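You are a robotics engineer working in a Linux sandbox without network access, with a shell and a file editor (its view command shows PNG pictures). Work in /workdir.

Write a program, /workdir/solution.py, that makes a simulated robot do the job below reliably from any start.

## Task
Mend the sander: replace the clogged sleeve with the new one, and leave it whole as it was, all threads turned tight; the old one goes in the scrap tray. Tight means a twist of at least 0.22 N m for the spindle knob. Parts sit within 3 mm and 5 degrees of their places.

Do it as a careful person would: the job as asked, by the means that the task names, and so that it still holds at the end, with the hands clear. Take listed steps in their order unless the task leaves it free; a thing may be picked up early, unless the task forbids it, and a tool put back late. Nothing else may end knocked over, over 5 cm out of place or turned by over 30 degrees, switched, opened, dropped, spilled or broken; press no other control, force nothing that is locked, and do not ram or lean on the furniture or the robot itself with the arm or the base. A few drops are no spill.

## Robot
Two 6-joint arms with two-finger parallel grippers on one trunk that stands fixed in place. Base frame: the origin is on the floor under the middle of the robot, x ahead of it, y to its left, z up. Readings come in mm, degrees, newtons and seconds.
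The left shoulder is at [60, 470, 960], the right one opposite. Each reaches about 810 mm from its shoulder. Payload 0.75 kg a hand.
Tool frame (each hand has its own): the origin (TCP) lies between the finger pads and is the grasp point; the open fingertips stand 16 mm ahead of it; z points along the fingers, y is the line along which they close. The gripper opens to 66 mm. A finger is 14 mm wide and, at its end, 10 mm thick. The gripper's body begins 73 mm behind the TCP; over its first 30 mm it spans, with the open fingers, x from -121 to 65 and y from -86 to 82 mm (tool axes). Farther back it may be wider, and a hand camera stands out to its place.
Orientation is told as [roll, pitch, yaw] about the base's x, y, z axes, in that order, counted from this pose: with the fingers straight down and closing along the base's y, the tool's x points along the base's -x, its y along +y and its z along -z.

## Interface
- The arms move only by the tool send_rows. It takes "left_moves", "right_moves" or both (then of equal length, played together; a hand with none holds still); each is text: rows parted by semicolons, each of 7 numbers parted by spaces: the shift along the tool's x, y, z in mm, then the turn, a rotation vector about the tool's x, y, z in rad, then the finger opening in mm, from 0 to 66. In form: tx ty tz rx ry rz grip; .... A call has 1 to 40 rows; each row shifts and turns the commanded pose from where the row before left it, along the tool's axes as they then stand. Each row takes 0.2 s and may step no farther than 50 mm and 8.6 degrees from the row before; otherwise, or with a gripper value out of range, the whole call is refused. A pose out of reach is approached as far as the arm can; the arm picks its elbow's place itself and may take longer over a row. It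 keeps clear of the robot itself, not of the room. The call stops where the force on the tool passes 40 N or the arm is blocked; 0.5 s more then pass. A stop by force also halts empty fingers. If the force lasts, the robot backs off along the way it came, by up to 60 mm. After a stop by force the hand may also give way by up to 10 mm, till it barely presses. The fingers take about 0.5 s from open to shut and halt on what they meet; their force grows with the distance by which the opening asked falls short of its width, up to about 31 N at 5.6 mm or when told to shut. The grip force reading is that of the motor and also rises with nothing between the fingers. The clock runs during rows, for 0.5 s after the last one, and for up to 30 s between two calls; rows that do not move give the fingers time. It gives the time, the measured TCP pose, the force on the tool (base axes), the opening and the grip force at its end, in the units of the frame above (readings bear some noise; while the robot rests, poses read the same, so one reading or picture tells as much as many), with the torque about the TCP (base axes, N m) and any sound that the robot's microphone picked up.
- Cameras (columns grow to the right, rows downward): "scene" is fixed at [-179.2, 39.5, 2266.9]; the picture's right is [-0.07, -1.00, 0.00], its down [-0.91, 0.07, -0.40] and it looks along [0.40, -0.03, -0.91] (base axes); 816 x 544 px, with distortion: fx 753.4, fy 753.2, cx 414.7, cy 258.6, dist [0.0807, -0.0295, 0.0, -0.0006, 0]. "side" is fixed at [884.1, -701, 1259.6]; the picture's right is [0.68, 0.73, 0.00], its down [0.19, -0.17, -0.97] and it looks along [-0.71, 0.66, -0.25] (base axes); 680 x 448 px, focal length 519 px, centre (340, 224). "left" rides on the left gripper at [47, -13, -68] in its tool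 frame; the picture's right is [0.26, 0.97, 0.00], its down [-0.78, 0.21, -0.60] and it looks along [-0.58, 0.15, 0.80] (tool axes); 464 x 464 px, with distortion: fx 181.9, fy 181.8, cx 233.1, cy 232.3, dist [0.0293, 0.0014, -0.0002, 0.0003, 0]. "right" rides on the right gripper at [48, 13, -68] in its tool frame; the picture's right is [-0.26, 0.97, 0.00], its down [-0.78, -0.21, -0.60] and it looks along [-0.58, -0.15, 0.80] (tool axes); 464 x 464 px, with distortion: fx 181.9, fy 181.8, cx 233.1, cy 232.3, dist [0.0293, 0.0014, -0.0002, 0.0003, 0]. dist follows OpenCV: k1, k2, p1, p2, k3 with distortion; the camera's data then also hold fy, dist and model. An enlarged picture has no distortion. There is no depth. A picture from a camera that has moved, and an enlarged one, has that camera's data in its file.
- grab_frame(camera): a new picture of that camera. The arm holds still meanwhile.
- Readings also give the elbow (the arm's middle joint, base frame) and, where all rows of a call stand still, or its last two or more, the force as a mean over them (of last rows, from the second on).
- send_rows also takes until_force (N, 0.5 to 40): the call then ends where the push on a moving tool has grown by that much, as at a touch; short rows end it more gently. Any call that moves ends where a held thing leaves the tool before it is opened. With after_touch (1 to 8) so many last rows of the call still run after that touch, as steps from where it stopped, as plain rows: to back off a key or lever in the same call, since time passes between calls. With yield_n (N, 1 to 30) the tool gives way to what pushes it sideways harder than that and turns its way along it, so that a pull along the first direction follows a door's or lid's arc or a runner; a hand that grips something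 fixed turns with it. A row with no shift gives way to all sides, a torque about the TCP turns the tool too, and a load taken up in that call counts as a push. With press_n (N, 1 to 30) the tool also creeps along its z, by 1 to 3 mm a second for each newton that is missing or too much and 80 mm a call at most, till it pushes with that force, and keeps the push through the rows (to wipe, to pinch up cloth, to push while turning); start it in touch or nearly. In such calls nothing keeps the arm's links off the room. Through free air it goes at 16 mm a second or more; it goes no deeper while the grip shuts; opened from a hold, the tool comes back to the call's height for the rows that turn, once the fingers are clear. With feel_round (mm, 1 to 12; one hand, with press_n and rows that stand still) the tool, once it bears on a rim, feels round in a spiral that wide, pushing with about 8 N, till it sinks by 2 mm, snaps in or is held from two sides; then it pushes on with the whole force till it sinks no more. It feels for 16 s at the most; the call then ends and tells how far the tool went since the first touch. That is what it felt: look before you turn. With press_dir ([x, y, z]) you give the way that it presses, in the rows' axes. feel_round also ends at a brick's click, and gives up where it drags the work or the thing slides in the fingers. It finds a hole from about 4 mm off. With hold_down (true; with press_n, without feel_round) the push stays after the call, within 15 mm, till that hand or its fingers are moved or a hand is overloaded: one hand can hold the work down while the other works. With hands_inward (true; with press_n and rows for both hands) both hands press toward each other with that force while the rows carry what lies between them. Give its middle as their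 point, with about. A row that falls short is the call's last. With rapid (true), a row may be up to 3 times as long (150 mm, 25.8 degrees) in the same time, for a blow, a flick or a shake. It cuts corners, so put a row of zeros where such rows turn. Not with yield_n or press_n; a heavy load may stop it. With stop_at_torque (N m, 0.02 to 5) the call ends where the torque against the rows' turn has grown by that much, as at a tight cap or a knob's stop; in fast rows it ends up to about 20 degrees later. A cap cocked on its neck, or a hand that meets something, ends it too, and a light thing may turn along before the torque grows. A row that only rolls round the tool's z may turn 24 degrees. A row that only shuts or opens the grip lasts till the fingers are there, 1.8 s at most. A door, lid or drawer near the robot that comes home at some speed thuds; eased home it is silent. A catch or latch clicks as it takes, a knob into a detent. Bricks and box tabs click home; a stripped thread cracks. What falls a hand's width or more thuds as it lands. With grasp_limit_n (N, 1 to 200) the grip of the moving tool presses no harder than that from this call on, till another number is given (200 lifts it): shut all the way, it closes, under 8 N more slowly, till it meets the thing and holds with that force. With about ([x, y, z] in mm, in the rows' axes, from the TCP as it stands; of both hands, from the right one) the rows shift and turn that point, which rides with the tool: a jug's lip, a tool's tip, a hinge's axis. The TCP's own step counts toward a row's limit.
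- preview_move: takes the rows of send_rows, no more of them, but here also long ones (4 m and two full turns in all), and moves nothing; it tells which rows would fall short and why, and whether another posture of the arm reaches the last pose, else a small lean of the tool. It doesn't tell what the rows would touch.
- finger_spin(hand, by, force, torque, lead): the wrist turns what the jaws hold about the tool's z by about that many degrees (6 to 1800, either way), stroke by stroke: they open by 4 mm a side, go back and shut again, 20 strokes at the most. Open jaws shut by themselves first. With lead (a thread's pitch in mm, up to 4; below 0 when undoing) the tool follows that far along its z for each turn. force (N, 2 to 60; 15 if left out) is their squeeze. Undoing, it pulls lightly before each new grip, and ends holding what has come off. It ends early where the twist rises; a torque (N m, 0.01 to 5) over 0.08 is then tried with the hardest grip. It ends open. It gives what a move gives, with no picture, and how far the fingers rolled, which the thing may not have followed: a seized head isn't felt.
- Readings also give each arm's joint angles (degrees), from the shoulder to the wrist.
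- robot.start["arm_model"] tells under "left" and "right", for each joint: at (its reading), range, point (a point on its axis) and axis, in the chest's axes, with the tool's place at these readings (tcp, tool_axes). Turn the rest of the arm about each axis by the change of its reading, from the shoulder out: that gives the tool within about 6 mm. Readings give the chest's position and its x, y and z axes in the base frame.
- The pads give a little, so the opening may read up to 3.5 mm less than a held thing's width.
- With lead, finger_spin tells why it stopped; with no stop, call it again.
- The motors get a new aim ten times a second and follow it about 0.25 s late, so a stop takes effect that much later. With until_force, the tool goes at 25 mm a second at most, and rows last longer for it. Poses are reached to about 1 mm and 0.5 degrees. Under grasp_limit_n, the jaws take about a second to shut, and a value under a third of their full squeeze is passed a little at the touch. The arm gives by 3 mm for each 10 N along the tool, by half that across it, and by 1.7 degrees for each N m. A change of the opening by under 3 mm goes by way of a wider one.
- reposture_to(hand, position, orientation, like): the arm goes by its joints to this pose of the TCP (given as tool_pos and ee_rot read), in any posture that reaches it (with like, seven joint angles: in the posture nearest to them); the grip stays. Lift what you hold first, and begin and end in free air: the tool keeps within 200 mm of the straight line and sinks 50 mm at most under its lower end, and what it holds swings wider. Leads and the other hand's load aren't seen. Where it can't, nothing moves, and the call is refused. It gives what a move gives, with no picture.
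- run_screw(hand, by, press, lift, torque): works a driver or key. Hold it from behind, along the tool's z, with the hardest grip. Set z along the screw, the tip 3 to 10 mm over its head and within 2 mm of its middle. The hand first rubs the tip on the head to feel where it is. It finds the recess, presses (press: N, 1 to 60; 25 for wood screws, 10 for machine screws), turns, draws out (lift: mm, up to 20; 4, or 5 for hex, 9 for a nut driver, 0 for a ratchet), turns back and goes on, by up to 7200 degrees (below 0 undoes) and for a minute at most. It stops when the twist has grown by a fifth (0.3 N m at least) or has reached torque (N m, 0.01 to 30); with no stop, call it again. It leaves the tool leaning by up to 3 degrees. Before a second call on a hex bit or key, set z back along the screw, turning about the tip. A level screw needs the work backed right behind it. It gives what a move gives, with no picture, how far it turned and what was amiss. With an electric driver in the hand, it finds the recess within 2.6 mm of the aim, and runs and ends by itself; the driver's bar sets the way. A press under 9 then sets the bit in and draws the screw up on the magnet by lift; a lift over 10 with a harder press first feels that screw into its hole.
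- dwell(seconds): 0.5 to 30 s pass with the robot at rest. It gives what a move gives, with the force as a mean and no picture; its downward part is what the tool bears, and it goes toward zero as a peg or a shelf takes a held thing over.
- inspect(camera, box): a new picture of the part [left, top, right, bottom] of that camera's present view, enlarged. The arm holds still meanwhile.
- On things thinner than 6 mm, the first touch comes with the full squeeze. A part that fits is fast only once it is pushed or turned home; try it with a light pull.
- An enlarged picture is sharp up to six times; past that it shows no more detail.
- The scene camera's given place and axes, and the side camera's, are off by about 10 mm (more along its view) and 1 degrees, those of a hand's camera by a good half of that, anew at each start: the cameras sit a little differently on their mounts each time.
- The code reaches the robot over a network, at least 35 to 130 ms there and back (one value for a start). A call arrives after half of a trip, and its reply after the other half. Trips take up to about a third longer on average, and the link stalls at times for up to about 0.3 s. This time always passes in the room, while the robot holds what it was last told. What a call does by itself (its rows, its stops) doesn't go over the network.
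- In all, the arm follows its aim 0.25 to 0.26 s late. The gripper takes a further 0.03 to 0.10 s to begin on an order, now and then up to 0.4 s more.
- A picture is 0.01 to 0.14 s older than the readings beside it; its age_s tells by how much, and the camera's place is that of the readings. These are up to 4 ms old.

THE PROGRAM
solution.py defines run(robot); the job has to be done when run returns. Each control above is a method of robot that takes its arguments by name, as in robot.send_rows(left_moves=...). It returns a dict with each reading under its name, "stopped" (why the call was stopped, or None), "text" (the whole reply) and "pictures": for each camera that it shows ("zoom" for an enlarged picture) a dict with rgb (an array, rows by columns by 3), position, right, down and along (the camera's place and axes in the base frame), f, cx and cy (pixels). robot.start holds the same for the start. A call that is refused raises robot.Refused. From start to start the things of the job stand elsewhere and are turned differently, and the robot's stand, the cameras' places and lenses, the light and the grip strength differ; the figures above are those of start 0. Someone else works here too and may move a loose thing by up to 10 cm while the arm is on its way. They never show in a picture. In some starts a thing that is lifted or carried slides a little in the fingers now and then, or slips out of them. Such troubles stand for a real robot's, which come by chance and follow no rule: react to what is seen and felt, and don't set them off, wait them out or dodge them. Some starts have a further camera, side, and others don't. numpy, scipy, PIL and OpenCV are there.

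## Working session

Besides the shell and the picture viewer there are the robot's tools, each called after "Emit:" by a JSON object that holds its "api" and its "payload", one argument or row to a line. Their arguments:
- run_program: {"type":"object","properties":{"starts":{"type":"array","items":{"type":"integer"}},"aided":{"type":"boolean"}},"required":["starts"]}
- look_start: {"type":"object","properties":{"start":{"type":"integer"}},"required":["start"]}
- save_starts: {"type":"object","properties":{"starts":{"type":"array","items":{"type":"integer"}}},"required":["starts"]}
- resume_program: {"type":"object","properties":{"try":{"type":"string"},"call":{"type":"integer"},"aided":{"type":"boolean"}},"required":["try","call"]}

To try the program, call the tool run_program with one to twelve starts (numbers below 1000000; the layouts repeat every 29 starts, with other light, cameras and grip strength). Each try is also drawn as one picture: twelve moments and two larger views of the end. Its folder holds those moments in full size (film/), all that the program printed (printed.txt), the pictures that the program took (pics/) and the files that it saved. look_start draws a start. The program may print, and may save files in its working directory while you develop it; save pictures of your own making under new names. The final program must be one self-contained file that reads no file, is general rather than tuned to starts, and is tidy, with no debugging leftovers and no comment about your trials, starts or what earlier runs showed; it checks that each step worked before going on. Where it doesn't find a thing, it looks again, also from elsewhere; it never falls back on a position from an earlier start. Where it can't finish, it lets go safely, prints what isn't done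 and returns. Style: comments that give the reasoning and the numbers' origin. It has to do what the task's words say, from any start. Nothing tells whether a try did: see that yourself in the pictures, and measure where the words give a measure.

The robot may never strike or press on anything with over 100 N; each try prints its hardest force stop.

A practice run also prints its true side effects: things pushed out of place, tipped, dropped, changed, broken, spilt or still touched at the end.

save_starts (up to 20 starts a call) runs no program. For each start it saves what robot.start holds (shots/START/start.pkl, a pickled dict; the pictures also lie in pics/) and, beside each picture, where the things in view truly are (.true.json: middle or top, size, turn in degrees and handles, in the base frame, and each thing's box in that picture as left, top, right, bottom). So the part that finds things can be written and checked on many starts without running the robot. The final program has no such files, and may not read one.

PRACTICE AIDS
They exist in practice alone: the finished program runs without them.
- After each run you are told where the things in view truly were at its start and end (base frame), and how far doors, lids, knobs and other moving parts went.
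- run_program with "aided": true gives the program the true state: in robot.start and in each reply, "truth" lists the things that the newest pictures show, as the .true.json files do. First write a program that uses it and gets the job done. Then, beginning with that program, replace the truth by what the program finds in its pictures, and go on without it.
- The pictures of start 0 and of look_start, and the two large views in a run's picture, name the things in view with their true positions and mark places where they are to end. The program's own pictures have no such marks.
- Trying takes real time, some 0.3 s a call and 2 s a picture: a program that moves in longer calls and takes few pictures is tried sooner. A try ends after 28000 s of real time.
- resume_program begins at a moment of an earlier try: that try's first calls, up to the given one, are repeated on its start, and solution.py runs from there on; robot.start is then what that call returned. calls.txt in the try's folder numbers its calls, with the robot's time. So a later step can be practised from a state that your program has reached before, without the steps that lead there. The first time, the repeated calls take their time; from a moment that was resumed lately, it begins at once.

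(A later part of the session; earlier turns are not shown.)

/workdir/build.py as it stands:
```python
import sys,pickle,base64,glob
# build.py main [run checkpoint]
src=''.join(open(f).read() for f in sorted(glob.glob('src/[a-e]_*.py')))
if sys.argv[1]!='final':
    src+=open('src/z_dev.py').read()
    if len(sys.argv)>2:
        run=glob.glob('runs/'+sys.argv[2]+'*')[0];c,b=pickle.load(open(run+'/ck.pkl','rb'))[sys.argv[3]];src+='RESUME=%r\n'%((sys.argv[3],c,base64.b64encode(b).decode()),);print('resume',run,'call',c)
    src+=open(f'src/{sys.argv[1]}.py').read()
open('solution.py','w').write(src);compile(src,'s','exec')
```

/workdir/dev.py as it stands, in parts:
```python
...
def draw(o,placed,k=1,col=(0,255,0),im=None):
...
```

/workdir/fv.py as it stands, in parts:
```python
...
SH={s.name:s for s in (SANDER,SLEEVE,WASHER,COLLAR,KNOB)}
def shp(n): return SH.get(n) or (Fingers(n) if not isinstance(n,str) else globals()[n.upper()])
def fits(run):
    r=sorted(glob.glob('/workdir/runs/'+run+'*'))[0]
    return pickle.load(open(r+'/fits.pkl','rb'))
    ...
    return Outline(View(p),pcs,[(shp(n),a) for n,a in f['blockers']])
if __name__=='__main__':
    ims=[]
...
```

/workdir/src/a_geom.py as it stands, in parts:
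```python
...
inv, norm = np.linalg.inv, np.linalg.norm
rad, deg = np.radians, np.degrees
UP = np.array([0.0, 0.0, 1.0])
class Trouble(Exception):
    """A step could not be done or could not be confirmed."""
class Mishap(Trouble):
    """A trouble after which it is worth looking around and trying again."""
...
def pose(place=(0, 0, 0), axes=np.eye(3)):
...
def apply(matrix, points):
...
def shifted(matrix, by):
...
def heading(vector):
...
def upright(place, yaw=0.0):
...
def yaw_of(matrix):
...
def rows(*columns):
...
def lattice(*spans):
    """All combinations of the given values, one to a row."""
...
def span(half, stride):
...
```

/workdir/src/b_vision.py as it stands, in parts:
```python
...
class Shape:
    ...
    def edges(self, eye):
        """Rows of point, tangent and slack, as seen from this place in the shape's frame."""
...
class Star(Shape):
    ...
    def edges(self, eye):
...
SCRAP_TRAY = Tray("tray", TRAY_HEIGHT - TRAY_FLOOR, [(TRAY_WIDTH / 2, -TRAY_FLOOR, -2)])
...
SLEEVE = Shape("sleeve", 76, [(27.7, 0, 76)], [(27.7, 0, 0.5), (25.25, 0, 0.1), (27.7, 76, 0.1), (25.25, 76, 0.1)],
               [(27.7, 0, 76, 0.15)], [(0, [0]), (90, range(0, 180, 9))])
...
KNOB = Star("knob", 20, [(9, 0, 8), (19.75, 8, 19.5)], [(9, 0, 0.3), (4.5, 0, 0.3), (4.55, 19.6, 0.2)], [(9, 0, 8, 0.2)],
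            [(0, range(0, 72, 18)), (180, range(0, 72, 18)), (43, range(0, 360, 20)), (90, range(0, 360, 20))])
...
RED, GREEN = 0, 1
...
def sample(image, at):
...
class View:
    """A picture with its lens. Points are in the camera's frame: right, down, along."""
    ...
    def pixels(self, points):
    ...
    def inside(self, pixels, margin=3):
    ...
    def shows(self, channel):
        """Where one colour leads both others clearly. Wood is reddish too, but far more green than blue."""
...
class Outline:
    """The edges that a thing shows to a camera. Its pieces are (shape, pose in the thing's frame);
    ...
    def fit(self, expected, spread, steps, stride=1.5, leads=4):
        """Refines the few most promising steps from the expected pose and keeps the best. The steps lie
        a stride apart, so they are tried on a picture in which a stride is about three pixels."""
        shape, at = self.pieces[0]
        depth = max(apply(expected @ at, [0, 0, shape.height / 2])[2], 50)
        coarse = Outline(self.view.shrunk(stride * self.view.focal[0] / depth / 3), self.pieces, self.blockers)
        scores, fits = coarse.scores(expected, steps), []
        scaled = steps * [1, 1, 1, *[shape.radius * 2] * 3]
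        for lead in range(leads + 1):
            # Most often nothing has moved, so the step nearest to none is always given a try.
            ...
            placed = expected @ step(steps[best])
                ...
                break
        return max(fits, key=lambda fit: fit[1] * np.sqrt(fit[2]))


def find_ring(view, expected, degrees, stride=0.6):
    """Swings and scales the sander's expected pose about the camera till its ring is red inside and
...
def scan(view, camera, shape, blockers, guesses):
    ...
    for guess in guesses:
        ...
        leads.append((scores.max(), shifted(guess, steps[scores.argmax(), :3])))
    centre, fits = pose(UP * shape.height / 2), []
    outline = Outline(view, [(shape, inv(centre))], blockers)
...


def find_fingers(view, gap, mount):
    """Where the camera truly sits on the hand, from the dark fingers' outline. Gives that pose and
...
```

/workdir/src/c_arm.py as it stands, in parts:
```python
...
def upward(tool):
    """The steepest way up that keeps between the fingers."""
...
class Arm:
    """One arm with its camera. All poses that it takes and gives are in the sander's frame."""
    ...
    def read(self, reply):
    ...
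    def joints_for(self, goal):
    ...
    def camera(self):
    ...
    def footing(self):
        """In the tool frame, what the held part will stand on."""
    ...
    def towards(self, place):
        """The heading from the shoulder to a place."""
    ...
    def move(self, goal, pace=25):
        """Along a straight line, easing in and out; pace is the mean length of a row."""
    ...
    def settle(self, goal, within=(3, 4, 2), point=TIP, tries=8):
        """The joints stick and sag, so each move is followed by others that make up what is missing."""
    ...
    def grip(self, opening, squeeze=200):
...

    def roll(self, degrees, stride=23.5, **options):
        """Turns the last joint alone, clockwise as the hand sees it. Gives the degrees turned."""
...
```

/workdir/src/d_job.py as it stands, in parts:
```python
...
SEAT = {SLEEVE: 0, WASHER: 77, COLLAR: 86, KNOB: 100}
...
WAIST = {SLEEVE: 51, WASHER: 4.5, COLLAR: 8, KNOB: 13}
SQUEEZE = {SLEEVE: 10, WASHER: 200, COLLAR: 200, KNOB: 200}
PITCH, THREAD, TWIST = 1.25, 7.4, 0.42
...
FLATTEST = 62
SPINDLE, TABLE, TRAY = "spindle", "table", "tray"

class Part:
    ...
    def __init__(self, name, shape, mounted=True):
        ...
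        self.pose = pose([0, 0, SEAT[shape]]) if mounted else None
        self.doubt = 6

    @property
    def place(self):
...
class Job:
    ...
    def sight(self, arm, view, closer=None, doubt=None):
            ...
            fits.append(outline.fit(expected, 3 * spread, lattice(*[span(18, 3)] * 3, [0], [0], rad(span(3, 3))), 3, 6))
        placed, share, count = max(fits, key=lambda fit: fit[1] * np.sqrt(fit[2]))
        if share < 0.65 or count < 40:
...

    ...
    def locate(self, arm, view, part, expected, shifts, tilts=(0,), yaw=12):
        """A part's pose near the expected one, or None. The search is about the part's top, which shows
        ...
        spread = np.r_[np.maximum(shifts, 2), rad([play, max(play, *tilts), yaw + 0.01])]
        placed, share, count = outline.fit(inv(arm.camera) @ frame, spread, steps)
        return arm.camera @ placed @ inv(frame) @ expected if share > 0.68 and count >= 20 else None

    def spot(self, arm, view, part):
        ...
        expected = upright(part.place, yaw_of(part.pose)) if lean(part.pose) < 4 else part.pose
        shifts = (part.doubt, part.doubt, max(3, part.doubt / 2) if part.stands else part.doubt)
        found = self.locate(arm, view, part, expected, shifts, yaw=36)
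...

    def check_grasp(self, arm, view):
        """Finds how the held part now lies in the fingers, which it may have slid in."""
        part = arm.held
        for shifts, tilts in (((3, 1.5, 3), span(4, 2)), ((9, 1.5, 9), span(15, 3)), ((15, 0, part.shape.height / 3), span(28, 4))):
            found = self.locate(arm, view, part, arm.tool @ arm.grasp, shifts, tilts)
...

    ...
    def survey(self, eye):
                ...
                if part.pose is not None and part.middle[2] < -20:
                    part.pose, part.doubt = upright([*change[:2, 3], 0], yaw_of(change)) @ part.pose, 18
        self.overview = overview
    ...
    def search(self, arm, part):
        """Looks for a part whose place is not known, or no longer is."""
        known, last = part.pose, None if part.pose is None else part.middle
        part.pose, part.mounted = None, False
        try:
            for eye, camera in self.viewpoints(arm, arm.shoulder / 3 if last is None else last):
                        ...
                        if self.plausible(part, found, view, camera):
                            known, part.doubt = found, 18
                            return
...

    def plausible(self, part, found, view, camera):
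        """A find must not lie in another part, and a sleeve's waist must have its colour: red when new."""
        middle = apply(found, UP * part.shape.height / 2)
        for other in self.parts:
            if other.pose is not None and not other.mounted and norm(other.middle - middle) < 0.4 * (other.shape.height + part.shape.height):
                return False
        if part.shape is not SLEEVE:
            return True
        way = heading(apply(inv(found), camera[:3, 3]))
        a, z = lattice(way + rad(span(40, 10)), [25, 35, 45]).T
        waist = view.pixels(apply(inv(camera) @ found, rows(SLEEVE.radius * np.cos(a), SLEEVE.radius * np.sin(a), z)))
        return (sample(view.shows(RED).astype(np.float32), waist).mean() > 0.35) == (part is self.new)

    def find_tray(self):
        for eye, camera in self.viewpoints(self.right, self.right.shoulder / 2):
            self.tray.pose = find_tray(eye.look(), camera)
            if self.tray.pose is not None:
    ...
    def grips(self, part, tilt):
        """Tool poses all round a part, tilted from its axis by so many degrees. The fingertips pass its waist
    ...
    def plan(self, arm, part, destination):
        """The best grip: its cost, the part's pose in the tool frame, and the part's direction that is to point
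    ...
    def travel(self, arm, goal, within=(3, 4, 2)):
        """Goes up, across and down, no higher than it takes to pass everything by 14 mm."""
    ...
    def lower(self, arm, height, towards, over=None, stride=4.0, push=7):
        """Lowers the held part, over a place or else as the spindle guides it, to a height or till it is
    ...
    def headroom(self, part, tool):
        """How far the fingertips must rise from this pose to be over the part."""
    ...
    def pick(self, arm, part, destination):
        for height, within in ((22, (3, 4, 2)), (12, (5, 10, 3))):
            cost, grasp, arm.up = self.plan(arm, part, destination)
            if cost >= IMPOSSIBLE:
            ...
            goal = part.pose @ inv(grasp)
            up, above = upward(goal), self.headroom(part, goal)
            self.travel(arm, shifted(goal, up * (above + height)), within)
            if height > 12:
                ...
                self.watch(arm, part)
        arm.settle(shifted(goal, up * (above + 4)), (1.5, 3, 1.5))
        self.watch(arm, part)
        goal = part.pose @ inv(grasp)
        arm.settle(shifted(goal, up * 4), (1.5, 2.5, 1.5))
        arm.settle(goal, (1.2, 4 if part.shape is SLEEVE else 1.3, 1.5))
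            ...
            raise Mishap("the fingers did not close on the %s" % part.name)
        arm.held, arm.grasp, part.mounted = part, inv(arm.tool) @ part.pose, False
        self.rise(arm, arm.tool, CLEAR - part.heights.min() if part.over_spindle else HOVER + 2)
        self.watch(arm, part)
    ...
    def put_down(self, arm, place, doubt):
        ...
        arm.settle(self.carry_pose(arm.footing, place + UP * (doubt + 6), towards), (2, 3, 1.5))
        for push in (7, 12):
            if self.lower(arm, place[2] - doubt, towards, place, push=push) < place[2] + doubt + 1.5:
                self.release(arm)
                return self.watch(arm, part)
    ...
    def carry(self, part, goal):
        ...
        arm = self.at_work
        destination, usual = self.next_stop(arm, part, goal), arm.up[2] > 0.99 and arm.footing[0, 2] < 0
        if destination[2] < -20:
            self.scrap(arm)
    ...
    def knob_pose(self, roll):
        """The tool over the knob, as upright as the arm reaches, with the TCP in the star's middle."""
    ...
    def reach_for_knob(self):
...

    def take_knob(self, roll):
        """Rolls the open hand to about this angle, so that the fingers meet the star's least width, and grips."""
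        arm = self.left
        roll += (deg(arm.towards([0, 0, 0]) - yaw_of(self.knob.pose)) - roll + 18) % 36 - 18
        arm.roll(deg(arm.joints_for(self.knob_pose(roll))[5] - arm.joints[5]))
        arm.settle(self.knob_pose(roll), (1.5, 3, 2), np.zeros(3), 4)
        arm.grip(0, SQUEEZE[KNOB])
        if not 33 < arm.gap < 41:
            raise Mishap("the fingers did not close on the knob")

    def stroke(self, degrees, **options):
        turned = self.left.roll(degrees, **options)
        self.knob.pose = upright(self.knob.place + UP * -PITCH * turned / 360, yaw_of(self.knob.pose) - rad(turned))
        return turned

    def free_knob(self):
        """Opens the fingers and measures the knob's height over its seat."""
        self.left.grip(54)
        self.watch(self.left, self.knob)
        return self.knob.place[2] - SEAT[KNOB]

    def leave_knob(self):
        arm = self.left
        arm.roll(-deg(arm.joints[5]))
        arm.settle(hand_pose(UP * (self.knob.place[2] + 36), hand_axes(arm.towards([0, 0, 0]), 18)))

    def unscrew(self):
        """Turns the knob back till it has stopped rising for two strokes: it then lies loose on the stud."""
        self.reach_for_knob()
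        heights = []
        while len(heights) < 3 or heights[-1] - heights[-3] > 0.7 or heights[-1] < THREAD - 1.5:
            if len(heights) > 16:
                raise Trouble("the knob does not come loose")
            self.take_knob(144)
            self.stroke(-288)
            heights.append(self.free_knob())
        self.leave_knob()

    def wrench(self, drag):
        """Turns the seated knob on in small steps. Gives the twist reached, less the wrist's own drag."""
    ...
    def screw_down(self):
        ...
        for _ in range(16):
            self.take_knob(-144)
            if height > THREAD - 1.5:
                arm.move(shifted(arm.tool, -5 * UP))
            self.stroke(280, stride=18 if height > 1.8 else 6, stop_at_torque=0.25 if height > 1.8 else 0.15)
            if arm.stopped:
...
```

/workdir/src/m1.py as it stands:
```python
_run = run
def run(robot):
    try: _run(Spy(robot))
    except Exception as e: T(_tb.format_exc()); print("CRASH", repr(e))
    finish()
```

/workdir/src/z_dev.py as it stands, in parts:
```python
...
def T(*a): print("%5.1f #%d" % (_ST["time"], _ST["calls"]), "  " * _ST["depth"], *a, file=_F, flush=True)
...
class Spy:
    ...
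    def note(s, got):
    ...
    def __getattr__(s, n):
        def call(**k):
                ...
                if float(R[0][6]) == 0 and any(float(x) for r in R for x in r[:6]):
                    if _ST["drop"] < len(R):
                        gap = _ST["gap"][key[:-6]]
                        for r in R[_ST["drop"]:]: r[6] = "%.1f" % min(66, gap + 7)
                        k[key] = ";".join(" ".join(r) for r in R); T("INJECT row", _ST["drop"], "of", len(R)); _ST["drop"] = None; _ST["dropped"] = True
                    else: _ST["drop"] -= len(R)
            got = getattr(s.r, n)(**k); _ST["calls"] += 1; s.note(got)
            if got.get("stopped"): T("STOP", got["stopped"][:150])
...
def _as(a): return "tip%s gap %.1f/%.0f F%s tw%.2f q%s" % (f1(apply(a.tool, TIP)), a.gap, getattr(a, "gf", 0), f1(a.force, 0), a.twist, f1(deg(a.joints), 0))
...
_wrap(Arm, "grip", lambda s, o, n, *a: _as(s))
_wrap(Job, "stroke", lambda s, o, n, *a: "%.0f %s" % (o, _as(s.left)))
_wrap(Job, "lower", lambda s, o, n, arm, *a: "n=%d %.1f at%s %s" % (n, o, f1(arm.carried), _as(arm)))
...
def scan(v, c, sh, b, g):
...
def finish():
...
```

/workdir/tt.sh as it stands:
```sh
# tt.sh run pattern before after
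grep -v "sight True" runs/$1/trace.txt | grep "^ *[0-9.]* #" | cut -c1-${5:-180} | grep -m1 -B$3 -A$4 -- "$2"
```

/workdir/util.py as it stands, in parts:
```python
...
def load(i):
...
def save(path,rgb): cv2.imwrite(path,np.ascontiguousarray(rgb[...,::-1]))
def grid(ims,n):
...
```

```bash
cd /workdir && ./tt.sh 025_start6 '!!!' 14 0 170; grep take_bearings runs/025_start6/trace.txt;  ./tt.sh 025_start21 '!!!' 12 0 170;grep take_bearings runs/025_start21/trace.txt; awk '$1>333 && $1<352' runs/025_start21/trace.txt | grep sight
```

```text
348.4 #301    settle True n=2 [0.7,0.7,0.1] tip[-103.0,-177.0,20.6] gap 65.8/0 F[-1,-2,-0] tw-0.01 q[60,5,98,-9,50,23]
348.4 #301    settle True n=0 [0.7,0.7,0.1] tip[-103.0,-177.0,20.6] gap 65.8/0 F[-1,-2,-0] tw-0.01 q[60,5,98,-9,50,23]
348.4 #302    spot True 0.99/178 d[-0.2,1.7,-3.6][-0.6,-1.6,0.0] new sleeve [-106.0,-177.9,-81.9] y71 l1.7 TRUE[-105,-180,-78] y28 t0
348.4 #302    plan right cost 4.0 q[63,9,104,-23,43,47] local 32 up[0.00,0.00,1.00]
353.7 #303    settle True n=1 [3.2,0.7,0.6] tip[-106.2,-173.8,15.6] gap 65.8/0 F[0,1,2] tw0.02 q[64,6,98,-19,51,42]
353.7 #303    settle True n=0 [3.2,8.7,0.6] tip[-106.2,-173.8,15.6] gap 65.8/0 F[0,1,2] tw0.02 q[64,6,98,-19,51,42]
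355.3 #304    settle True n=1 [1.0,0.9,0.2] tip[-104.8,-177.1,-2.0] gap 65.8/0 F[-0,-0,0] tw0.00 q[63,7,101,-21,48,43]
355.3 #305    spot True 0.99/178 d[-4.0,2.2,-1.0][-0.2,-1.4,-0.0] new sleeve [-108.8,-177.3,-82.9] y71 l1.4 TRUE[-105,-180,-78] y28 t0
360.7 #310    settle True n=5 [1.4,1.4,0.2] tip[-106.5,-174.5,-35.1] gap 65.8/0 F[0,0,0] tw0.07 q[63,9,104,-22,43,46]
367.6 #317    settle True n=7 [0.7,1.1,0.3] tip[-106.4,-176.5,-36.6] gap 65.8/0 F[-0,-1,-1] tw-0.03 q[63,9,104,-22,43,46]
369.2 #318    MOVED new sleeve [3,-3,0] 1.0
369.2 #318    grip tip[-105.1,-176.7,-35.6] gap 53.4/8 F[-0,-0,0] tw0.00 q[63,9,104,-23,43,47]
372.3 #321    rise n=3 tip[-106.1,-177.2,-14.8] gap 52.7/9 F[-1,2,-2] tw-0.05 q[63,8,102,-21,46,44]
372.3 #322    check_grasp False 0.53/93 d[15.2,-1.1,-3.9][0.4,-2.8,-0.0] new sleeve [-109.8,-177.8,-62.0] y0 l1.4 TRUE[-103,-183,-58] y32 t1
372.3 #322    !!! Mishap the new sleeve is not where it should be
 11.8 #7  take_bearings mount[43.7,8.9,-67.2] zero[0.0,-0.3,-0.3,-2.0,-0.7,-0.3]
 21.2 #10    take_bearings mount[53.1,-15.0,-73.3] zero[0.0,0.4,0.4,3.3,0.8,0.4]
338.3 #305    spot True 0.99/181 d[13.7,-1.1,-4.0][-0.9,0.1,0.0] new sleeve [-133.5,-142.2,-78.0] y0 l0.9 TRUE[-141,-148,-78] y33 t0
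338.3 #305    plan right cost 3.7 q[59,15,101,2,28,-3] local 38 up[0.00,0.00,1.00]
341.8 #306    settle True n=1 [0.8,0.7,0.6] tip[-131.5,-139.0,17.7] gap 65.9/0 F[-1,-1,-1] tw0.06 q[59,12,95,2,36,-2]
341.8 #306    settle True n=0 [0.8,7.3,0.6] tip[-131.5,-139.0,17.7] gap 65.9/0 F[-1,-1,-1] tw0.06 q[59,12,95,2,36,-2]
344.1 #308    settle True n=2 [0.3,2.1,0.1] tip[-130.8,-138.2,0.3] gap 65.9/0 F[1,1,2] tw-0.00 q[59,13,97,1,33,-2]
344.1 #310    spot True 0.69/124 d[-7.1,-0.8,-0.6][-0.1,-0.5,-0.0] new sleeve [-137.8,-147.0,-78.6] y0 l0.5 TRUE[-141,-148,-78] y33 t0
348.0 #312    settle True n=2 [1.2,0.7,0.3] tip[-134.5,-145.5,-29.8] gap 65.9/0 F[-0,-0,1] tw-0.00 q[59,16,100,3,27,-4]
348.0 #312    settle True n=0 [1.2,3.3,0.3] tip[-134.5,-145.5,-29.8] gap 65.9/0 F[-0,-0,1] tw-0.00 q[59,16,100,3,27,-4]
350.2 #313    MOVED new sleeve [3,-2,0] 0.0
350.2 #313    grip tip[-133.6,-147.9,-30.3] gap 53.0/9 F[-1,-0,2] tw0.01 q[59,16,100,2,27,-3]
354.0 #317    rise n=4 tip[-134.0,-147.0,-11.1] gap 53.0/9 F[-0,1,-2] tw-0.00 q[59,14,98,2,30,-2]
354.0 #318    check_grasp False 0.51/83 d[-4.6,-1.4,2.2][-0.0,1.5,0.0] new sleeve [-138.2,-146.0,-59.4] y0 l0.5 TRUE[-138,-150,-59] y33 t0
354.0 #318    !!! Mishap the new sleeve is not where it should be
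 11.3 #7  take_bearings mount[51.8,13.4,-80.5] zero[0.0,-0.3,-0.3,1.2,-0.7,0.2]
 19.4 #10    take_bearings mount[38.8,-14.2,-64.7] zero[0.0,0.8,0.8,-0.1,1.8,-0.0]
344.1 #310    sight True 0.81/189 d[7.0,8.0,-0.3][-0.2,-0.6,-0.0] patch[-0.2,-1.1,1.2]
```

```bash
cd /workdir && cat > t6.py <<'EOF'
from fv import *
import re
W=dict(sleeve=51,washer=4.5,collar=8,knob=13)
for d in sorted(glob.glob('runs/'+sys.argv[1]+'*')):
    tr=open(d+'/trace.txt').read();calls={int(c) for c in re.findall(r'#(\d+) +check_grasp True',tr)}
    out={}
    for f in pickle.load(open(d+'/fits.pkl','rb')):
        n=f['pieces'][0][0]
        if f['call'] in calls and n in W and f['out'][1]>.8:
            tools=[p for k,p in f['blockers'] if not isinstance(k,str)];h=int(np.argmin([norm(t[:3,3]) for t in tools]))
            out.setdefault(('LR'[h],n),[]).append(apply(inv(tools[h])@f['out'][0]@f['pieces'][0][1],[0,0,W[n]]))
    print(d[5:],' '.join('%s-%s %4.1f'%(*k,np.median(v,0)[1]) for k,v in out.items()),re.findall(r'mount(\[.*?\])',tr))
EOF
python t6.py 02[45]
```

```text
024_start10 L-knob  0.0 L-collar  0.0 L-washer  0.0 L-sleeve  0.2 R-sleeve -0.3 ['[56.0,13.3,-74.3]', '[43.3,-12.9,-58.7]']
024_start9 L-knob -0.1 L-collar -0.1 L-washer  0.1 L-sleeve -0.1 R-sleeve -0.3 ['[47.3,13.2,-76.7]', '[43.7,-2.2,-69.4]']
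025_start11 L-knob  0.1 L-collar  0.0 L-washer  0.0 L-sleeve  0.3 ['[47.5,13.4,-65.0]', '[46.4,-11.5,-66.1]']
025_start12 L-knob  0.0 L-collar  0.0 L-washer  0.2 R-sleeve -0.5 L-sleeve  0.3 ['[56.0,19.9,-71.2]', '[47.9,-8.9,-59.4]']
025_start14 L-knob  0.0 L-collar  0.0 L-washer  0.2 L-sleeve  0.2 R-sleeve -0.3 ['[51.9,9.7,-73.4]', '[45.5,-8.6,-70.1]']
025_start16 L-knob  0.1 L-collar  0.1 L-washer -0.0 L-sleeve  0.4 R-sleeve -0.2 ['[46.0,12.1,-71.9]', '[57.1,-12.7,-78.2]']
025_start17 L-knob -0.0 L-collar  0.0 L-washer  0.2 L-sleeve  0.3 R-sleeve -0.3 ['[46.9,14.2,-71.4]', '[44.6,-13.6,-62.0]']
025_start18 L-knob  0.1 L-collar  0.2 L-washer -0.1 L-sleeve  0.5 R-sleeve -0.4 ['[46.8,21.3,-62.6]', '[46.9,-17.8,-66.6]']
025_start19 L-knob  0.1 L-collar  0.1 L-washer  0.1 L-sleeve  0.4 R-sleeve -0.2 ['[39.7,6.7,-61.4]', '[45.8,-15.5,-66.7]']
025_start20  ['[40.3,13.3,-64.5]', '[54.9,-13.5,-65.5]']
025_start21 L-knob -0.0 L-collar -0.0 L-washer -0.0 L-sleeve  0.3 R-sleeve -0.3 ['[51.8,13.4,-80.5]', '[38.8,-14.2,-64.7]']
025_start22 L-knob -0.0 L-collar -0.1 L-washer -0.1 L-sleeve  0.2 R-sleeve -0.2 ['[49.9,12.1,-60.6]', '[46.0,-16.2,-69.7]']
025_start4 L-knob  0.0 L-collar -0.1 L-washer -0.1 R-sleeve -0.2 L-sleeve  0.2 ['[50.7,12.4,-72.5]', '[42.6,-7.8,-64.0]']
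025_start6 L-knob -0.0 L-collar  0.0 L-washer  0.2 L-sleeve  0.2 R-sleeve -2.7 ['[43.7,8.9,-67.2]', '[53.1,-15.0,-73.3]']
```

```bash
cd /workdir && cat > sv.py <<'EOF'
# sv.py run:call ... : redo scans and draw the best fit
from fv import *
SH['tray']=SCRAP_TRAY
def scans(run): return pickle.load(open(sorted(glob.glob('/workdir/runs/'+run+'*'))[0]+'/scans.pkl','rb'))
def setup(s):
    p=dict(s['pic']);p['rgb']=cv2.imdecode(p['png'],1);return View(p),[(shp(n),a) for n,a in s['blockers']]
if __name__=='__main__':
    ims=[]
    for a in sys.argv[1:]:
        r,c=a.split(':');s=[f for f in scans(r) if f['call']==int(c)][-1];v,b=setup(s);sh=SH[s['shape']]
        o=scan(v,s['camera'],sh,b,s['guesses']);k=480/v.size[0];im=cv2.resize(v.rgb.astype(np.uint8),(480,480))
        if o: im=draw(Outline(v,[(sh,pose())],b),inv(s['camera'])@o[0],k);im=cv2.resize(im,(480,480))
        cv2.putText(im,'%s %d'%(a,len(o)),(5,15),0,.5,(255,255,0),1);ims.append(im)
    save('v/f.png',grid(ims,3))
EOF
python sv.py 025_start11:271 025_start11:274 025_start11:295 025_start20:96 025_start11:288 025_start22:331; grep -E "scan|search" runs/025_start11/trace.txt | tail -12
```

```text
360.5 #291    scan 189 [-209,-69,-52] 0.65/119 [-155,-36,-50] l96 0
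360.5 #292    scan 189 [-209,141,-52] 0.64/89 [-210,71,-51] l90 0
360.5 #293    scan 252 [-104,36,-13] 0.52/96 [-85,-34,28] l91 0
360.5 #294    scan 189 [-314,-69,-52] 0.61/112 [-262,-33,-52] l90 0
360.5 #295    scan 189 [-314,141,-52] 0.94/68 [-284,160,-51] l96 1
360.5 #295    search n=9 clogged sleeve [-247.5,169.5,-46.6] y43 l96.0 TRUE[-65,-63,0] y64 t0
402.6 #308    scan 189 [-282,183,-52] 0.72/132 [-236,153,-52] l91 0
402.6 #309    scan 189 [-387,183,-52] 0.65/119 [-342,212,-50] l89 0
402.6 #310    scan 189 [-282,78,-52] 0.92/34 [-234,52,-50] l90 2
402.6 #310    search n=4 clogged sleeve [-207.6,79.6,-50.3] y14 l90.0 TRUE[-65,-63,0] y64 t0
434.6 #323    scan 252 [64,-107,-32] 0.89/64 [17,-109,-50] l91 1
434.6 #323    search n=2 clogged sleeve [40.1,-78.7,-49.4] y17 l90.9 TRUE[-65,-63,0] y64 t0
```

View /workdir/v/f.png

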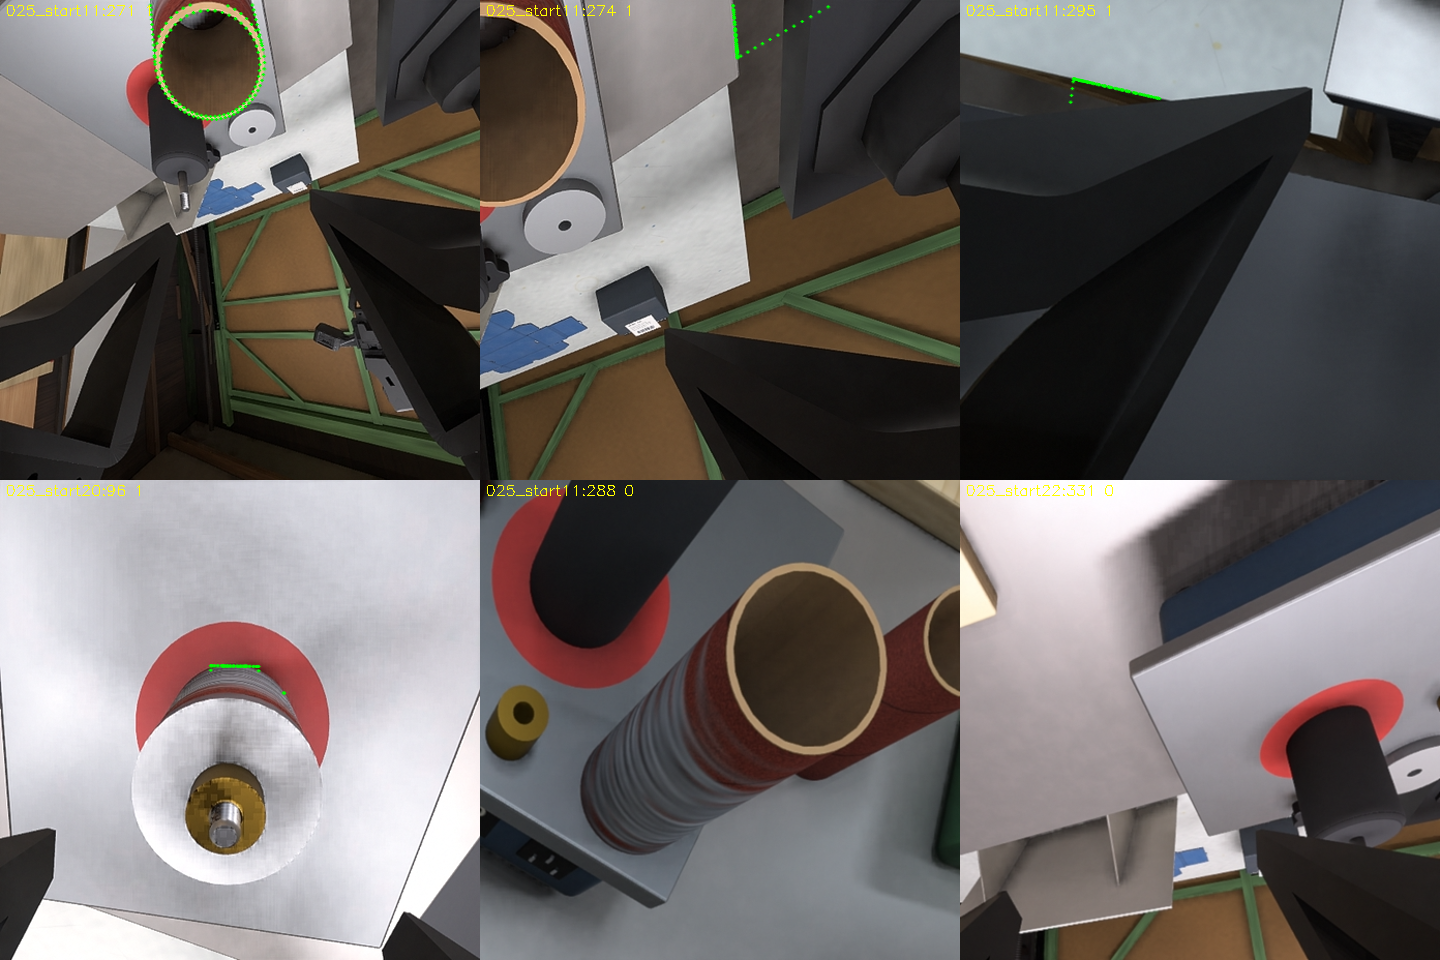

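```bash
cd /workdir && cat > ed.py <<'EOF'
def sub(f,a,b):
    f={'a':'src/a_geom.py','b':'src/b_vision.py','c':'src/c_arm.py','d':'src/d_job.py','e':'src/e_run.py','z':'src/z_dev.py'}.get(f,f)
    s=open(f).read(); assert s.count(a)==1,(f,a,s.count(a)); open(f,'w').write(s.replace(a,b))
def between(f,a,b,new):
    f={'a':'src/a_geom.py','b':'src/b_vision.py','c':'src/c_arm.py','d':'src/d_job.py','e':'src/e_run.py','z':'src/z_dev.py'}.get(f,f)
    s=open(f).read(); assert s.count(a)==1,(f,a,s.count(a)); i=s.index(a); j=len(s) if b is None else s.index(b,i); open(f,'w').write(s[:i]+new+s[j:])
EOF
python - <<'EOF'
from ed import *
sub('b','''        return max(fits, key=lambda fit: fit[1] * np.sqrt(fit[2]))


def find_ring''','''        return best_of(fits)

    def fit_closely(self, expected, spread, steps, **options):
        """A sleeve's two rims, 2.5 mm apart, are easily taken for each other. So a poor fit is
        followed by a search round it in strides of half a millimetre."""
        fit = self.fit(expected, spread, steps, **options)
        if 0.4 < fit[1] < 0.88:
            return best_of([fit, self.fit(fit[0], spread, lattice(*[span(3, 0.5)] * 3, [0], [0], [0]), 0.5)])
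        return fit


def best_of(fits):
    return max(fits, key=lambda fit: fit[1] * np.sqrt(fit[2]))


def find_ring''')
between('b','''    centre, fits = pose(UP * shape.height / 2), []''','''def find_fingers''','''    centre, finds = pose(UP * shape.height / 2), []
    outline = Outline(view, [(shape, inv(centre))], blockers)
    spread = np.r_[5, 5, 5, rad([6, 6, 12 if shape is KNOB else 0.01])]
    steps = lattice(*[span(3, 1.5)] * 3, *[rad(span(4, 4))] * 2, [0])
    for rank, (_, lead) in enumerate(sorted(leads, key=lambda lead: -lead[0])[:8]):
        placed, share, count = (outline.fit if rank > 2 else outline.fit_closely)(inv(camera) @ lead @ centre, spread, steps, leads=1)
        # A few edges of a thing that is mostly hidden would fit almost anywhere.
        if share > 0.8 and count > 0.6 * len(shape.edges(apply(centre, inv(placed)[:3, 3]))):
            finds.append((share, camera @ placed @ inv(centre)))
    return [found for _, found in sorted(finds, key=lambda find: -find[0])]


''')
sub('d','placed, share, count = max(fits, key=lambda fit: fit[1] * np.sqrt(fit[2]))','placed, share, count = best_of(fits)')
sub('d','outline.fit(inv(arm.camera) @ frame, spread, steps)','outline.fit_closely(inv(arm.camera) @ frame, spread, steps)')
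between('d','''        shifts = (part.doubt, part.doubt, max(3''','''    def check_grasp''','''        for doubt in sorted({part.doubt, ROUGH}):
            found = self.locate(arm, view, part, expected, (doubt, doubt, doubt / 2 if part.stands else doubt), yaw=36)
            if found is not None:
                part.pose, part.doubt = found, FINE
                return True
        return False

''')
sub('d','''SPINDLE, TABLE, TRAY =''','''FINE, ROUGH = 6, 18
SPINDLE, TABLE, TRAY =''')
sub('d','        self.doubt = 6\n','        self.doubt, self.lost_at = FINE, None\n')
sub('d','yaw_of(change)) @ part.pose, 18','yaw_of(change)) @ part.pose, ROUGH')
sub('d','known, part.doubt = found, 18','known, part.doubt = found, ROUGH')
sub('d','((9, 1.5, 9), span(15, 3))','((9, 3, 9), span(15, 3))')
sub('d','''        known, last = part.pose, None if part.pose is None else part.middle
        part.pose, part.mounted = None, False
''','''        if part.pose is not None and (part.doubt == FINE or part.lost_at is None):
            part.lost_at = part.middle
        known, last = part.pose, part.lost_at
        part.pose, part.mounted = None, False
''')
between('d','''    def plausible(self''','''    def find_tray(self)''','''    def plausible(self, part, found, view, camera):
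        """A find must not lie in another part, and where a sleeve's waist shows, it must be red only if new."""
        middle = apply(found, UP * part.shape.height / 2)
        for other in self.parts:
            if other.pose is not None and norm(other.middle - middle) < (45 if other.shape is part.shape else 10):
                return False
        if part.shape is not SLEEVE:
            return True
        eye = apply(inv(found), camera[:3, 3])
        a, z = lattice(heading(eye) + rad(span(30, 10)), [25, 35, 45]).T
        waist = view.pixels(apply(inv(camera) @ found, rows(SLEEVE.radius * np.cos(a), SLEEVE.radius * np.sin(a), z)))
        if not view.inside(waist).all() or norm(eye[:2]) < SLEEVE.radius + 0.1 * abs(eye[2]):
            return True
        return (sample(view.shows(RED).astype(np.float32), waist).mean() > 0.35) == (part is self.new)

''')
sub('d','''        arm.held, arm.grasp, part.mounted = part, inv(arm.tool) @ part.pose, False
''','''        arm.hold(part, inv(arm.tool) @ part.pose, up)
''')
sub('d','''            cost, grasp, arm.up = self.plan(arm, part, destination)''','''            cost, grasp, up = self.plan(arm, part, destination)''')
sub('d','''            up, above = upward(goal), self.headroom(part, goal)
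            self.travel(arm, shifted(goal, up * (above + height)), within)''','''            back, above = upward(goal), self.headroom(part, goal)
            self.travel(arm, shifted(goal, back * (above + height)), within)''')
sub('d','arm.settle(shifted(goal, up * (above + 4)), (1.5, 3, 1.5))','arm.settle(shifted(goal, back * (above + 4)), (1.5, 3, 1.5))')
sub('d','arm.settle(shifted(goal, up * 4), (1.5, 2.5, 1.5))','arm.settle(shifted(goal, back * 4), (1.5, 2.5, 1.5))')
sub('c','''    def roll(self''','''    def hold(self, part, grasp, up=UP):
        """Notes that a part is in the hand. The closing fingers have pushed it to the middle between them."""
        self.held, self.up, part.mounted = part, up, False
        self.grasp = shifted(grasp, [0, -apply(grasp, UP * WAIST[part.shape])[1], 0])

    def roll(self''')
sub('d','''        for push in (7, 12):
            if self.lower(arm, place[2] - doubt, towards, place, push=push) < place[2] + doubt + 1.5:
''','''        for push, slack in ((7, 1.5), (12, 6)):
            if self.lower(arm, place[2] - doubt, towards, place, push=push) < place[2] + doubt + slack:
''')
sub('d','arm.footing[0, 2] < 0\n','arm.footing[0, 2] < -0.15\n')
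between('d','''    def take_knob(self''','''    def free_knob''','''    def take_knob(self, roll):
        """Rolls the open hand to about this angle, so that the fingers meet the star's least width, and grips."""
        arm = self.left
        roll += (deg(arm.towards([0, 0, 0]) - yaw_of(self.knob.pose)) - roll + 18) % 36 - 18
        arm.roll(deg(arm.joints_for(self.knob_pose(roll))[5] - arm.joints[5]))
        arm.settle(self.knob_pose(roll), (1.5, 3, 2), np.zeros(3), 4)
        arm.grip(0, SQUEEZE[KNOB])
        if not 33 < arm.gap < 41:
            raise Mishap("the fingers did not close on the knob")

    def stroke(self, degrees, **options):
        turned = self.left.roll(degrees, **options)
        self.knob.pose = upright(self.knob.place + UP * -PITCH * turned / 360, yaw_of(self.knob.pose) - rad(turned))

    def turn_knob(self, degrees, **options):
        """One stroke. Near the thread's end the hand bears down with 3 to 4 N, so that the thread takes, and so
        that a loose knob stays on the stud. If it rises with the hand all the same, the fingers must not open."""
        arm, knob, loose = self.left, self.knob, SEAT[KNOB] + THREAD
        self.take_knob(-degrees / 2)
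        grasp = inv(arm.tool) @ knob.pose
        if knob.place[2] > loose - 1.5:
            arm.move(shifted(arm.tool, -5 * UP))
        self.stroke(degrees, **options)
        if (arm.tool @ grasp)[2, 3] > loose + 2.5:
            arm.hold(knob, grasp)
            raise Mishap("the knob has come away with the hand")

''')
between('d','''    def unscrew(self)''','''    def wrench''','''    def unscrew(self):
        """Turns the knob back till a stroke, worth 1 mm of thread, no longer raises it: it then lies loose on the stud."""
        self.reach_for_knob()
        height = self.knob.place[2] - SEAT[KNOB]
        for _ in range(16):
            self.turn_knob(-288)
            before, height = height, self.free_knob()
            if height - before < 0.5 and height > THREAD - 0.7:
                return self.leave_knob()
        raise Trouble("the knob does not come loose")

''')
sub('d','''            self.take_knob(-144)
            if height > THREAD - 1.5:
                arm.move(shifted(arm.tool, -5 * UP))
            self.stroke(280, stride''','''            self.turn_knob(280, stride''')
sub('z','''"stroke", lambda s, o, n, *a: "%.0f %s" % (o, _as(s.left))''','''"stroke", lambda s, o, n, *a: _as(s.left)''')
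EOF
grep -h -A1 -B3 "PICK knob left" runs/025_*/trace.txt | head -0; for d in runs/025_*; do grep -B400 -m1 "PICK knob" $d/trace.txt | grep "spot True.*knob" | sed 's/.*knob \[[^,]*,[^,]*,\([0-9.]*\)\].*/\1/' | tr '\n' ' '; echo; done
```

```text
100.0 100.0 101.8 100.9 101.8 102.9 103.9 104.9 105.9 106.9 107.5 107.4 
100.0 99.9 100.2 100.9 101.9 102.9 103.9 104.8 105.9 106.9 107.4 107.4 
100.1 100.0 99.9 100.9 101.9 103.0 104.0 104.9 105.9 106.9 107.4 107.4 
100.0 100.0 99.9 101.0 102.0 103.0 103.9 104.9 105.9 106.9 107.8 107.3 
100.0 100.0 100.1 100.9 101.9 103.0 104.0 104.9 106.0 107.0 107.5 107.5 
100.0 99.9 100.1 101.3 102.1 103.2 104.2 105.1 106.0 107.2 107.7 107.6 
100.0 99.8 99.9 100.9 101.9 103.1 104.0 105.0 106.0 107.1 107.6 107.4 

100.0 100.0 99.9 100.9 101.9 103.0 103.9 104.9 105.9 106.8 107.4 107.5 
100.0 100.1 100.1 100.9 101.9 102.9 103.9 104.9 105.9 106.9 107.5 107.6 
100.0 100.0 100.0 101.0 102.0 103.0 104.0 104.9 106.0 106.9 107.4 107.5 
100.1 100.1 100.1 101.0 102.0 103.0 103.9 104.9 105.9 106.9 107.4 107.5 
```

```bash
cd /workdir && python - <<'EOF'
from ed import *
sub('d','if height - before < 0.5 and height > THREAD - 0.7:','if height - before < 0.8 and height > THREAD - 0.3:')
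sub('d','till a stroke, worth 1 mm of thread, no longer raises it:','till a stroke no longer raises it by its full 1 mm:')
EOF
./tt.sh 025_start6 'STOP' 5 14 170; echo; ./tt.sh 025_start18 'STOP' 5 12 170
```

```text
554.1 #507    settle True n=1 [0.2,1.3,0.2] tip[-67.6,-2.0,1.3] gap 38.2/0 F[0,-0,1] tw0.01 q[-58,8,99,20,56,-59]
555.2 #508    grip tip[-67.8,-2.5,1.9] gap 19.4/33 F[-0,-1,4] tw-0.04 q[-58,8,99,20,56,-59]
559.2 #512    rise n=4 tip[-68.0,-2.7,22.5] gap 19.4/33 F[1,-1,-1] tw-0.02 q[-59,7,96,19,60,-58]
559.2 #514    check_grasp True 0.96/54 d[-0.5,-0.7,0.7][0.5,0.1,-0.0] collar [-72.0,-2.0,21.8] y6 l0.5 TRUE[-72,-3,21] y61 t0
559.2 #514  THREAD_ON left
562.5 #516    STOP stopped in row 1 (left hand): the held thing left the tool; the commanded pose is now the measured one
562.5 #516    !!! Mishap the left arm was stopped (stopped in row 1 (left hand): the held thing left the tool; the commanded pose is now the measured one)
562.5 #516       move #505 n1 want[-58.4,7.4,98.2,19.1,57.3,-58.3] aim[-58.5,7.7,98.5,19.6,56.9,-59.4] q[-58.2,7.0,97.9,18.8,57.6,-58.1] F[-0,-0,0]
562.5 #516       move #506 n1 want[-58.4,7.4,98.2,19.1,57.3,-58.3] aim[-58.7,8.1,98.8,20.0,56.6,-59.6] q[-58.3,7.1,98.5,19.3,57.0,-58.3] F[0,-0,2]
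562.5 #516       move #507 n1 want[-58.4,7.6,98.7,19.3,56.6,-58.6] aim[-58.8,8.5,99.1,20.0,56.2,-60.0] q[-58.4,7.6,99.0,19.5,56.2,-58.7] F[0,-0,1]
562.5 #516       move #509 n2 want[-58.5,7.1,97.6,19.2,58.0,-58.2] aim[-58.8,8.0,97.8,19.5,57.9,-59.1] q[-58.5,7.6,98.4,19.3,57.8,-58.5] F[-1,1,-2]
562.5 #516       move #510 n2 want[-58.5,7.0,97.4,19.1,58.2,-58.0] aim[-58.8,7.5,96.8,19.3,58.3,-58.7] q[-58.5,7.6,97.5,19.0,58.2,-57.8] F[0,2,-2]
562.5 #516       move #511 n2 want[-58.5,6.8,96.7,18.9,59.0,-57.7] aim[-58.8,6.7,96.0,19.2,59.1,-58.5] q[-58.6,7.4,96.3,18.9,59.6,-57.5] F[1,-0,-2]
562.5 #516       move #512 n1 want[-58.5,6.6,96.2,18.8,59.7,-57.4] aim[-58.7,5.9,95.9,19.1,59.2,-58.4] q[-58.6,6.6,96.2,18.9,59.7,-57.5] F[1,-1,-1]
562.5 #516       move #515 n5 want[-58.6,5.5,77.6,16.3,78.1,-50.0] aim[-58.7,4.8,77.3,16.4,77.5,-50.9] q[-58.7,5.1,77.5,16.2,77.6,-50.4] F[-0,0,-2]
562.5 #516       move #516 n1 want[-58.6,5.5,77.6,16.3,78.1,-50.0] aim[-58.7,4.8,77.2,16.5,77.9,-50.8] q[-58.7,5.1,77.4,16.3,78.0,-50.3] F[-1,1,-0]
562.5 #516  RECOVER collar
563.3 #517    grip tip[-69.0,-3.5,132.9] gap 0.0/25 F[-0,0,-0] tw0.03 q[-59,5,77,16,78,-50]
565.4 #519    rise n=2 tip[-69.3,-2.9,152.4] gap 0.0/25 F[-2,3,-3] tw0.04 q[-59,5,73,16,81,-49]
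566.6 #520    grip tip[-69.2,-3.2,151.6] gap 66.0/0 F[-1,2,-1] tw0.03 q[-59,6,73,16,81,-49]

166.5 #140    settle True n=3 [0.8,1.0,0.2] tip[3.2,-2.6,103.0] gap 38.3/0 F[-1,1,-1] tw0.05 q[-55,1,90,2,56,2]
166.5 #142    spot True 0.94/61 d[0.0,-0.0,0.0][0.1,0.2,-0.0] collar [0.1,-0.1,86.0] y0 l0.2 TRUE[0,0,86] y54 t0
169.2 #145    settle True n=3 [0.5,0.7,0.2] tip[2.2,-2.5,93.5] gap 38.3/0 F[1,-1,1] tw0.01 q[-55,1,92,2,55,2]
169.9 #146    settle True n=1 [0.1,0.1,0.2] tip[2.4,-2.9,90.3] gap 38.3/0 F[1,-2,0] tw-0.02 q[-55,1,93,2,54,2]
170.9 #147    grip tip[1.6,-3.5,90.3] gap 20.8/30 F[0,1,-0] tw-0.03 q[-56,1,93,2,54,2]
175.0 #151    STOP stopped in row 1 (left hand): the held thing left the tool; the commanded pose is now the measured one
175.0 #151    !!! Mishap the left arm was stopped (stopped in row 1 (left hand): the held thing left the tool; the commanded pose is now the measured one)
175.0 #151  RECOVER collar
176.6 #152    grip tip[1.5,-3.1,133.7] gap 0.0/23 F[-0,2,-2] tw-0.02 q[-56,1,84,2,62,3]
178.3 #154    rise n=2 tip[1.2,-3.3,152.3] gap 0.0/23 F[-2,3,-2] tw-0.05 q[-56,1,81,2,65,3]
179.5 #155    grip tip[1.5,-3.7,152.2] gap 66.1/0 F[-2,3,-2] tw-0.05 q[-56,1,81,2,65,3]
179.5 #157    scan 9 [0,0,100] 0.95/56 [1,-1,93] l0 4
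179.5 #157    search n=2 collar [0.5,-1.0,85.7] y71 l0.2 TRUE[0,0,86] y40 t0
179.5 #157  plan left cost 8.9 q[-56,1,93,2,53,2] local 32 up[0.00,0.00,1.00]
179.5 #157  PICK collar left
179.5 #157    plan left cost 8.9 q[-56,1,93,2,53,2] local 32 up[0.00,0.00,1.00]
182.2 #158    settle True n=1 [1.5,0.1,0.4] tip[3.0,-5.4,121.8] gap 66.1/0 F[0,-1,1] tw-0.02 q[-56,1,86,2,60,3]
183.2 #159    grip tip[3.1,-5.7,120.9] gap 38.2/0 F[1,-2,2] tw0.02 q[-56,1,87,1,59,3]
```

```bash
cd /workdir && python - <<'EOF'
from ed import *
between('z','''                    if _ST["drop"] < len(R):''','''            got = getattr''','''                    if _ST["drop"] < len(R):
                        gap = _ST["gap"][key[:-6]]; R = R[:_ST["drop"] + 1]; R[-1][6] = "%.1f" % min(66, gap + 8); R += [["0"] * 6 + R[-1][6:]] * 2
                        k[key] = ";".join(" ".join(r) for r in R[:40]); T("INJECT"); _ST["drop"] = None
                        got = dict(s.r.send_rows(**k)); got["stopped"] = "injected drop"; _ST["calls"] += 1; s.note(got); return got
                    else: _ST["drop"] -= len(R)
''')
open('src/x3.py','w').write('''_run = run
_hold = Arm.hold; _RNG = []
def _h(s, part, *a):
    _hold(s, part, *a); _ST["drop"] = None
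    if _RNG[0].random() < ODDS and len(a) > 1 and _ST.setdefault("n_" + part.name, 0) < 2: _ST["drop"] = int(_RNG[0].integers(7, 26)); _ST["n_" + part.name] += 1
Arm.hold = _h
_rel = Job.release
def _rl(s, arm): _ST["drop"] = None; return _rel(s, arm)
Job.release = _rl
ODDS = 0.4
print = lambda *a, _p=print: (T("PRINT", *a), None if str(a[0]).startswith("Trying") else _p(str(a[0])[:90]))
def run(robot):
    _RNG.append(np.random.default_rng(int(robot.start["pictures"]["scene"]["rgb"].sum())))
    try: _run(Spy(robot))
    except Exception as e: T(_tb.format_exc()); print("CRASH", repr(e))
    finish()
''')
open('rec.py','w').write('''# rec.py run : summary of mishaps and what followed
import sys,glob,re
for d in sorted(glob.glob('runs/'+sys.argv[1]+'*')):
    print('==',d[5:]);n=0
    for l in open(d+'/trace.txt'):
        l=re.sub(r' +',' ',l.strip())
        if ' scan ' in l: n+=1
        if 'INJECT' in l or 'injected' in l or 'Trying' in l: continue
        if ' search n' in l: print('  ',l[:130].replace('search ',''),'scans',n);n=0
        elif '!!!' in l or 'Error' in l or 'MOVED' in l or 'LET_GO' in l: print('  ',l[:110])
''')
EOF
python build.py x3
```

```text
(no output)
```

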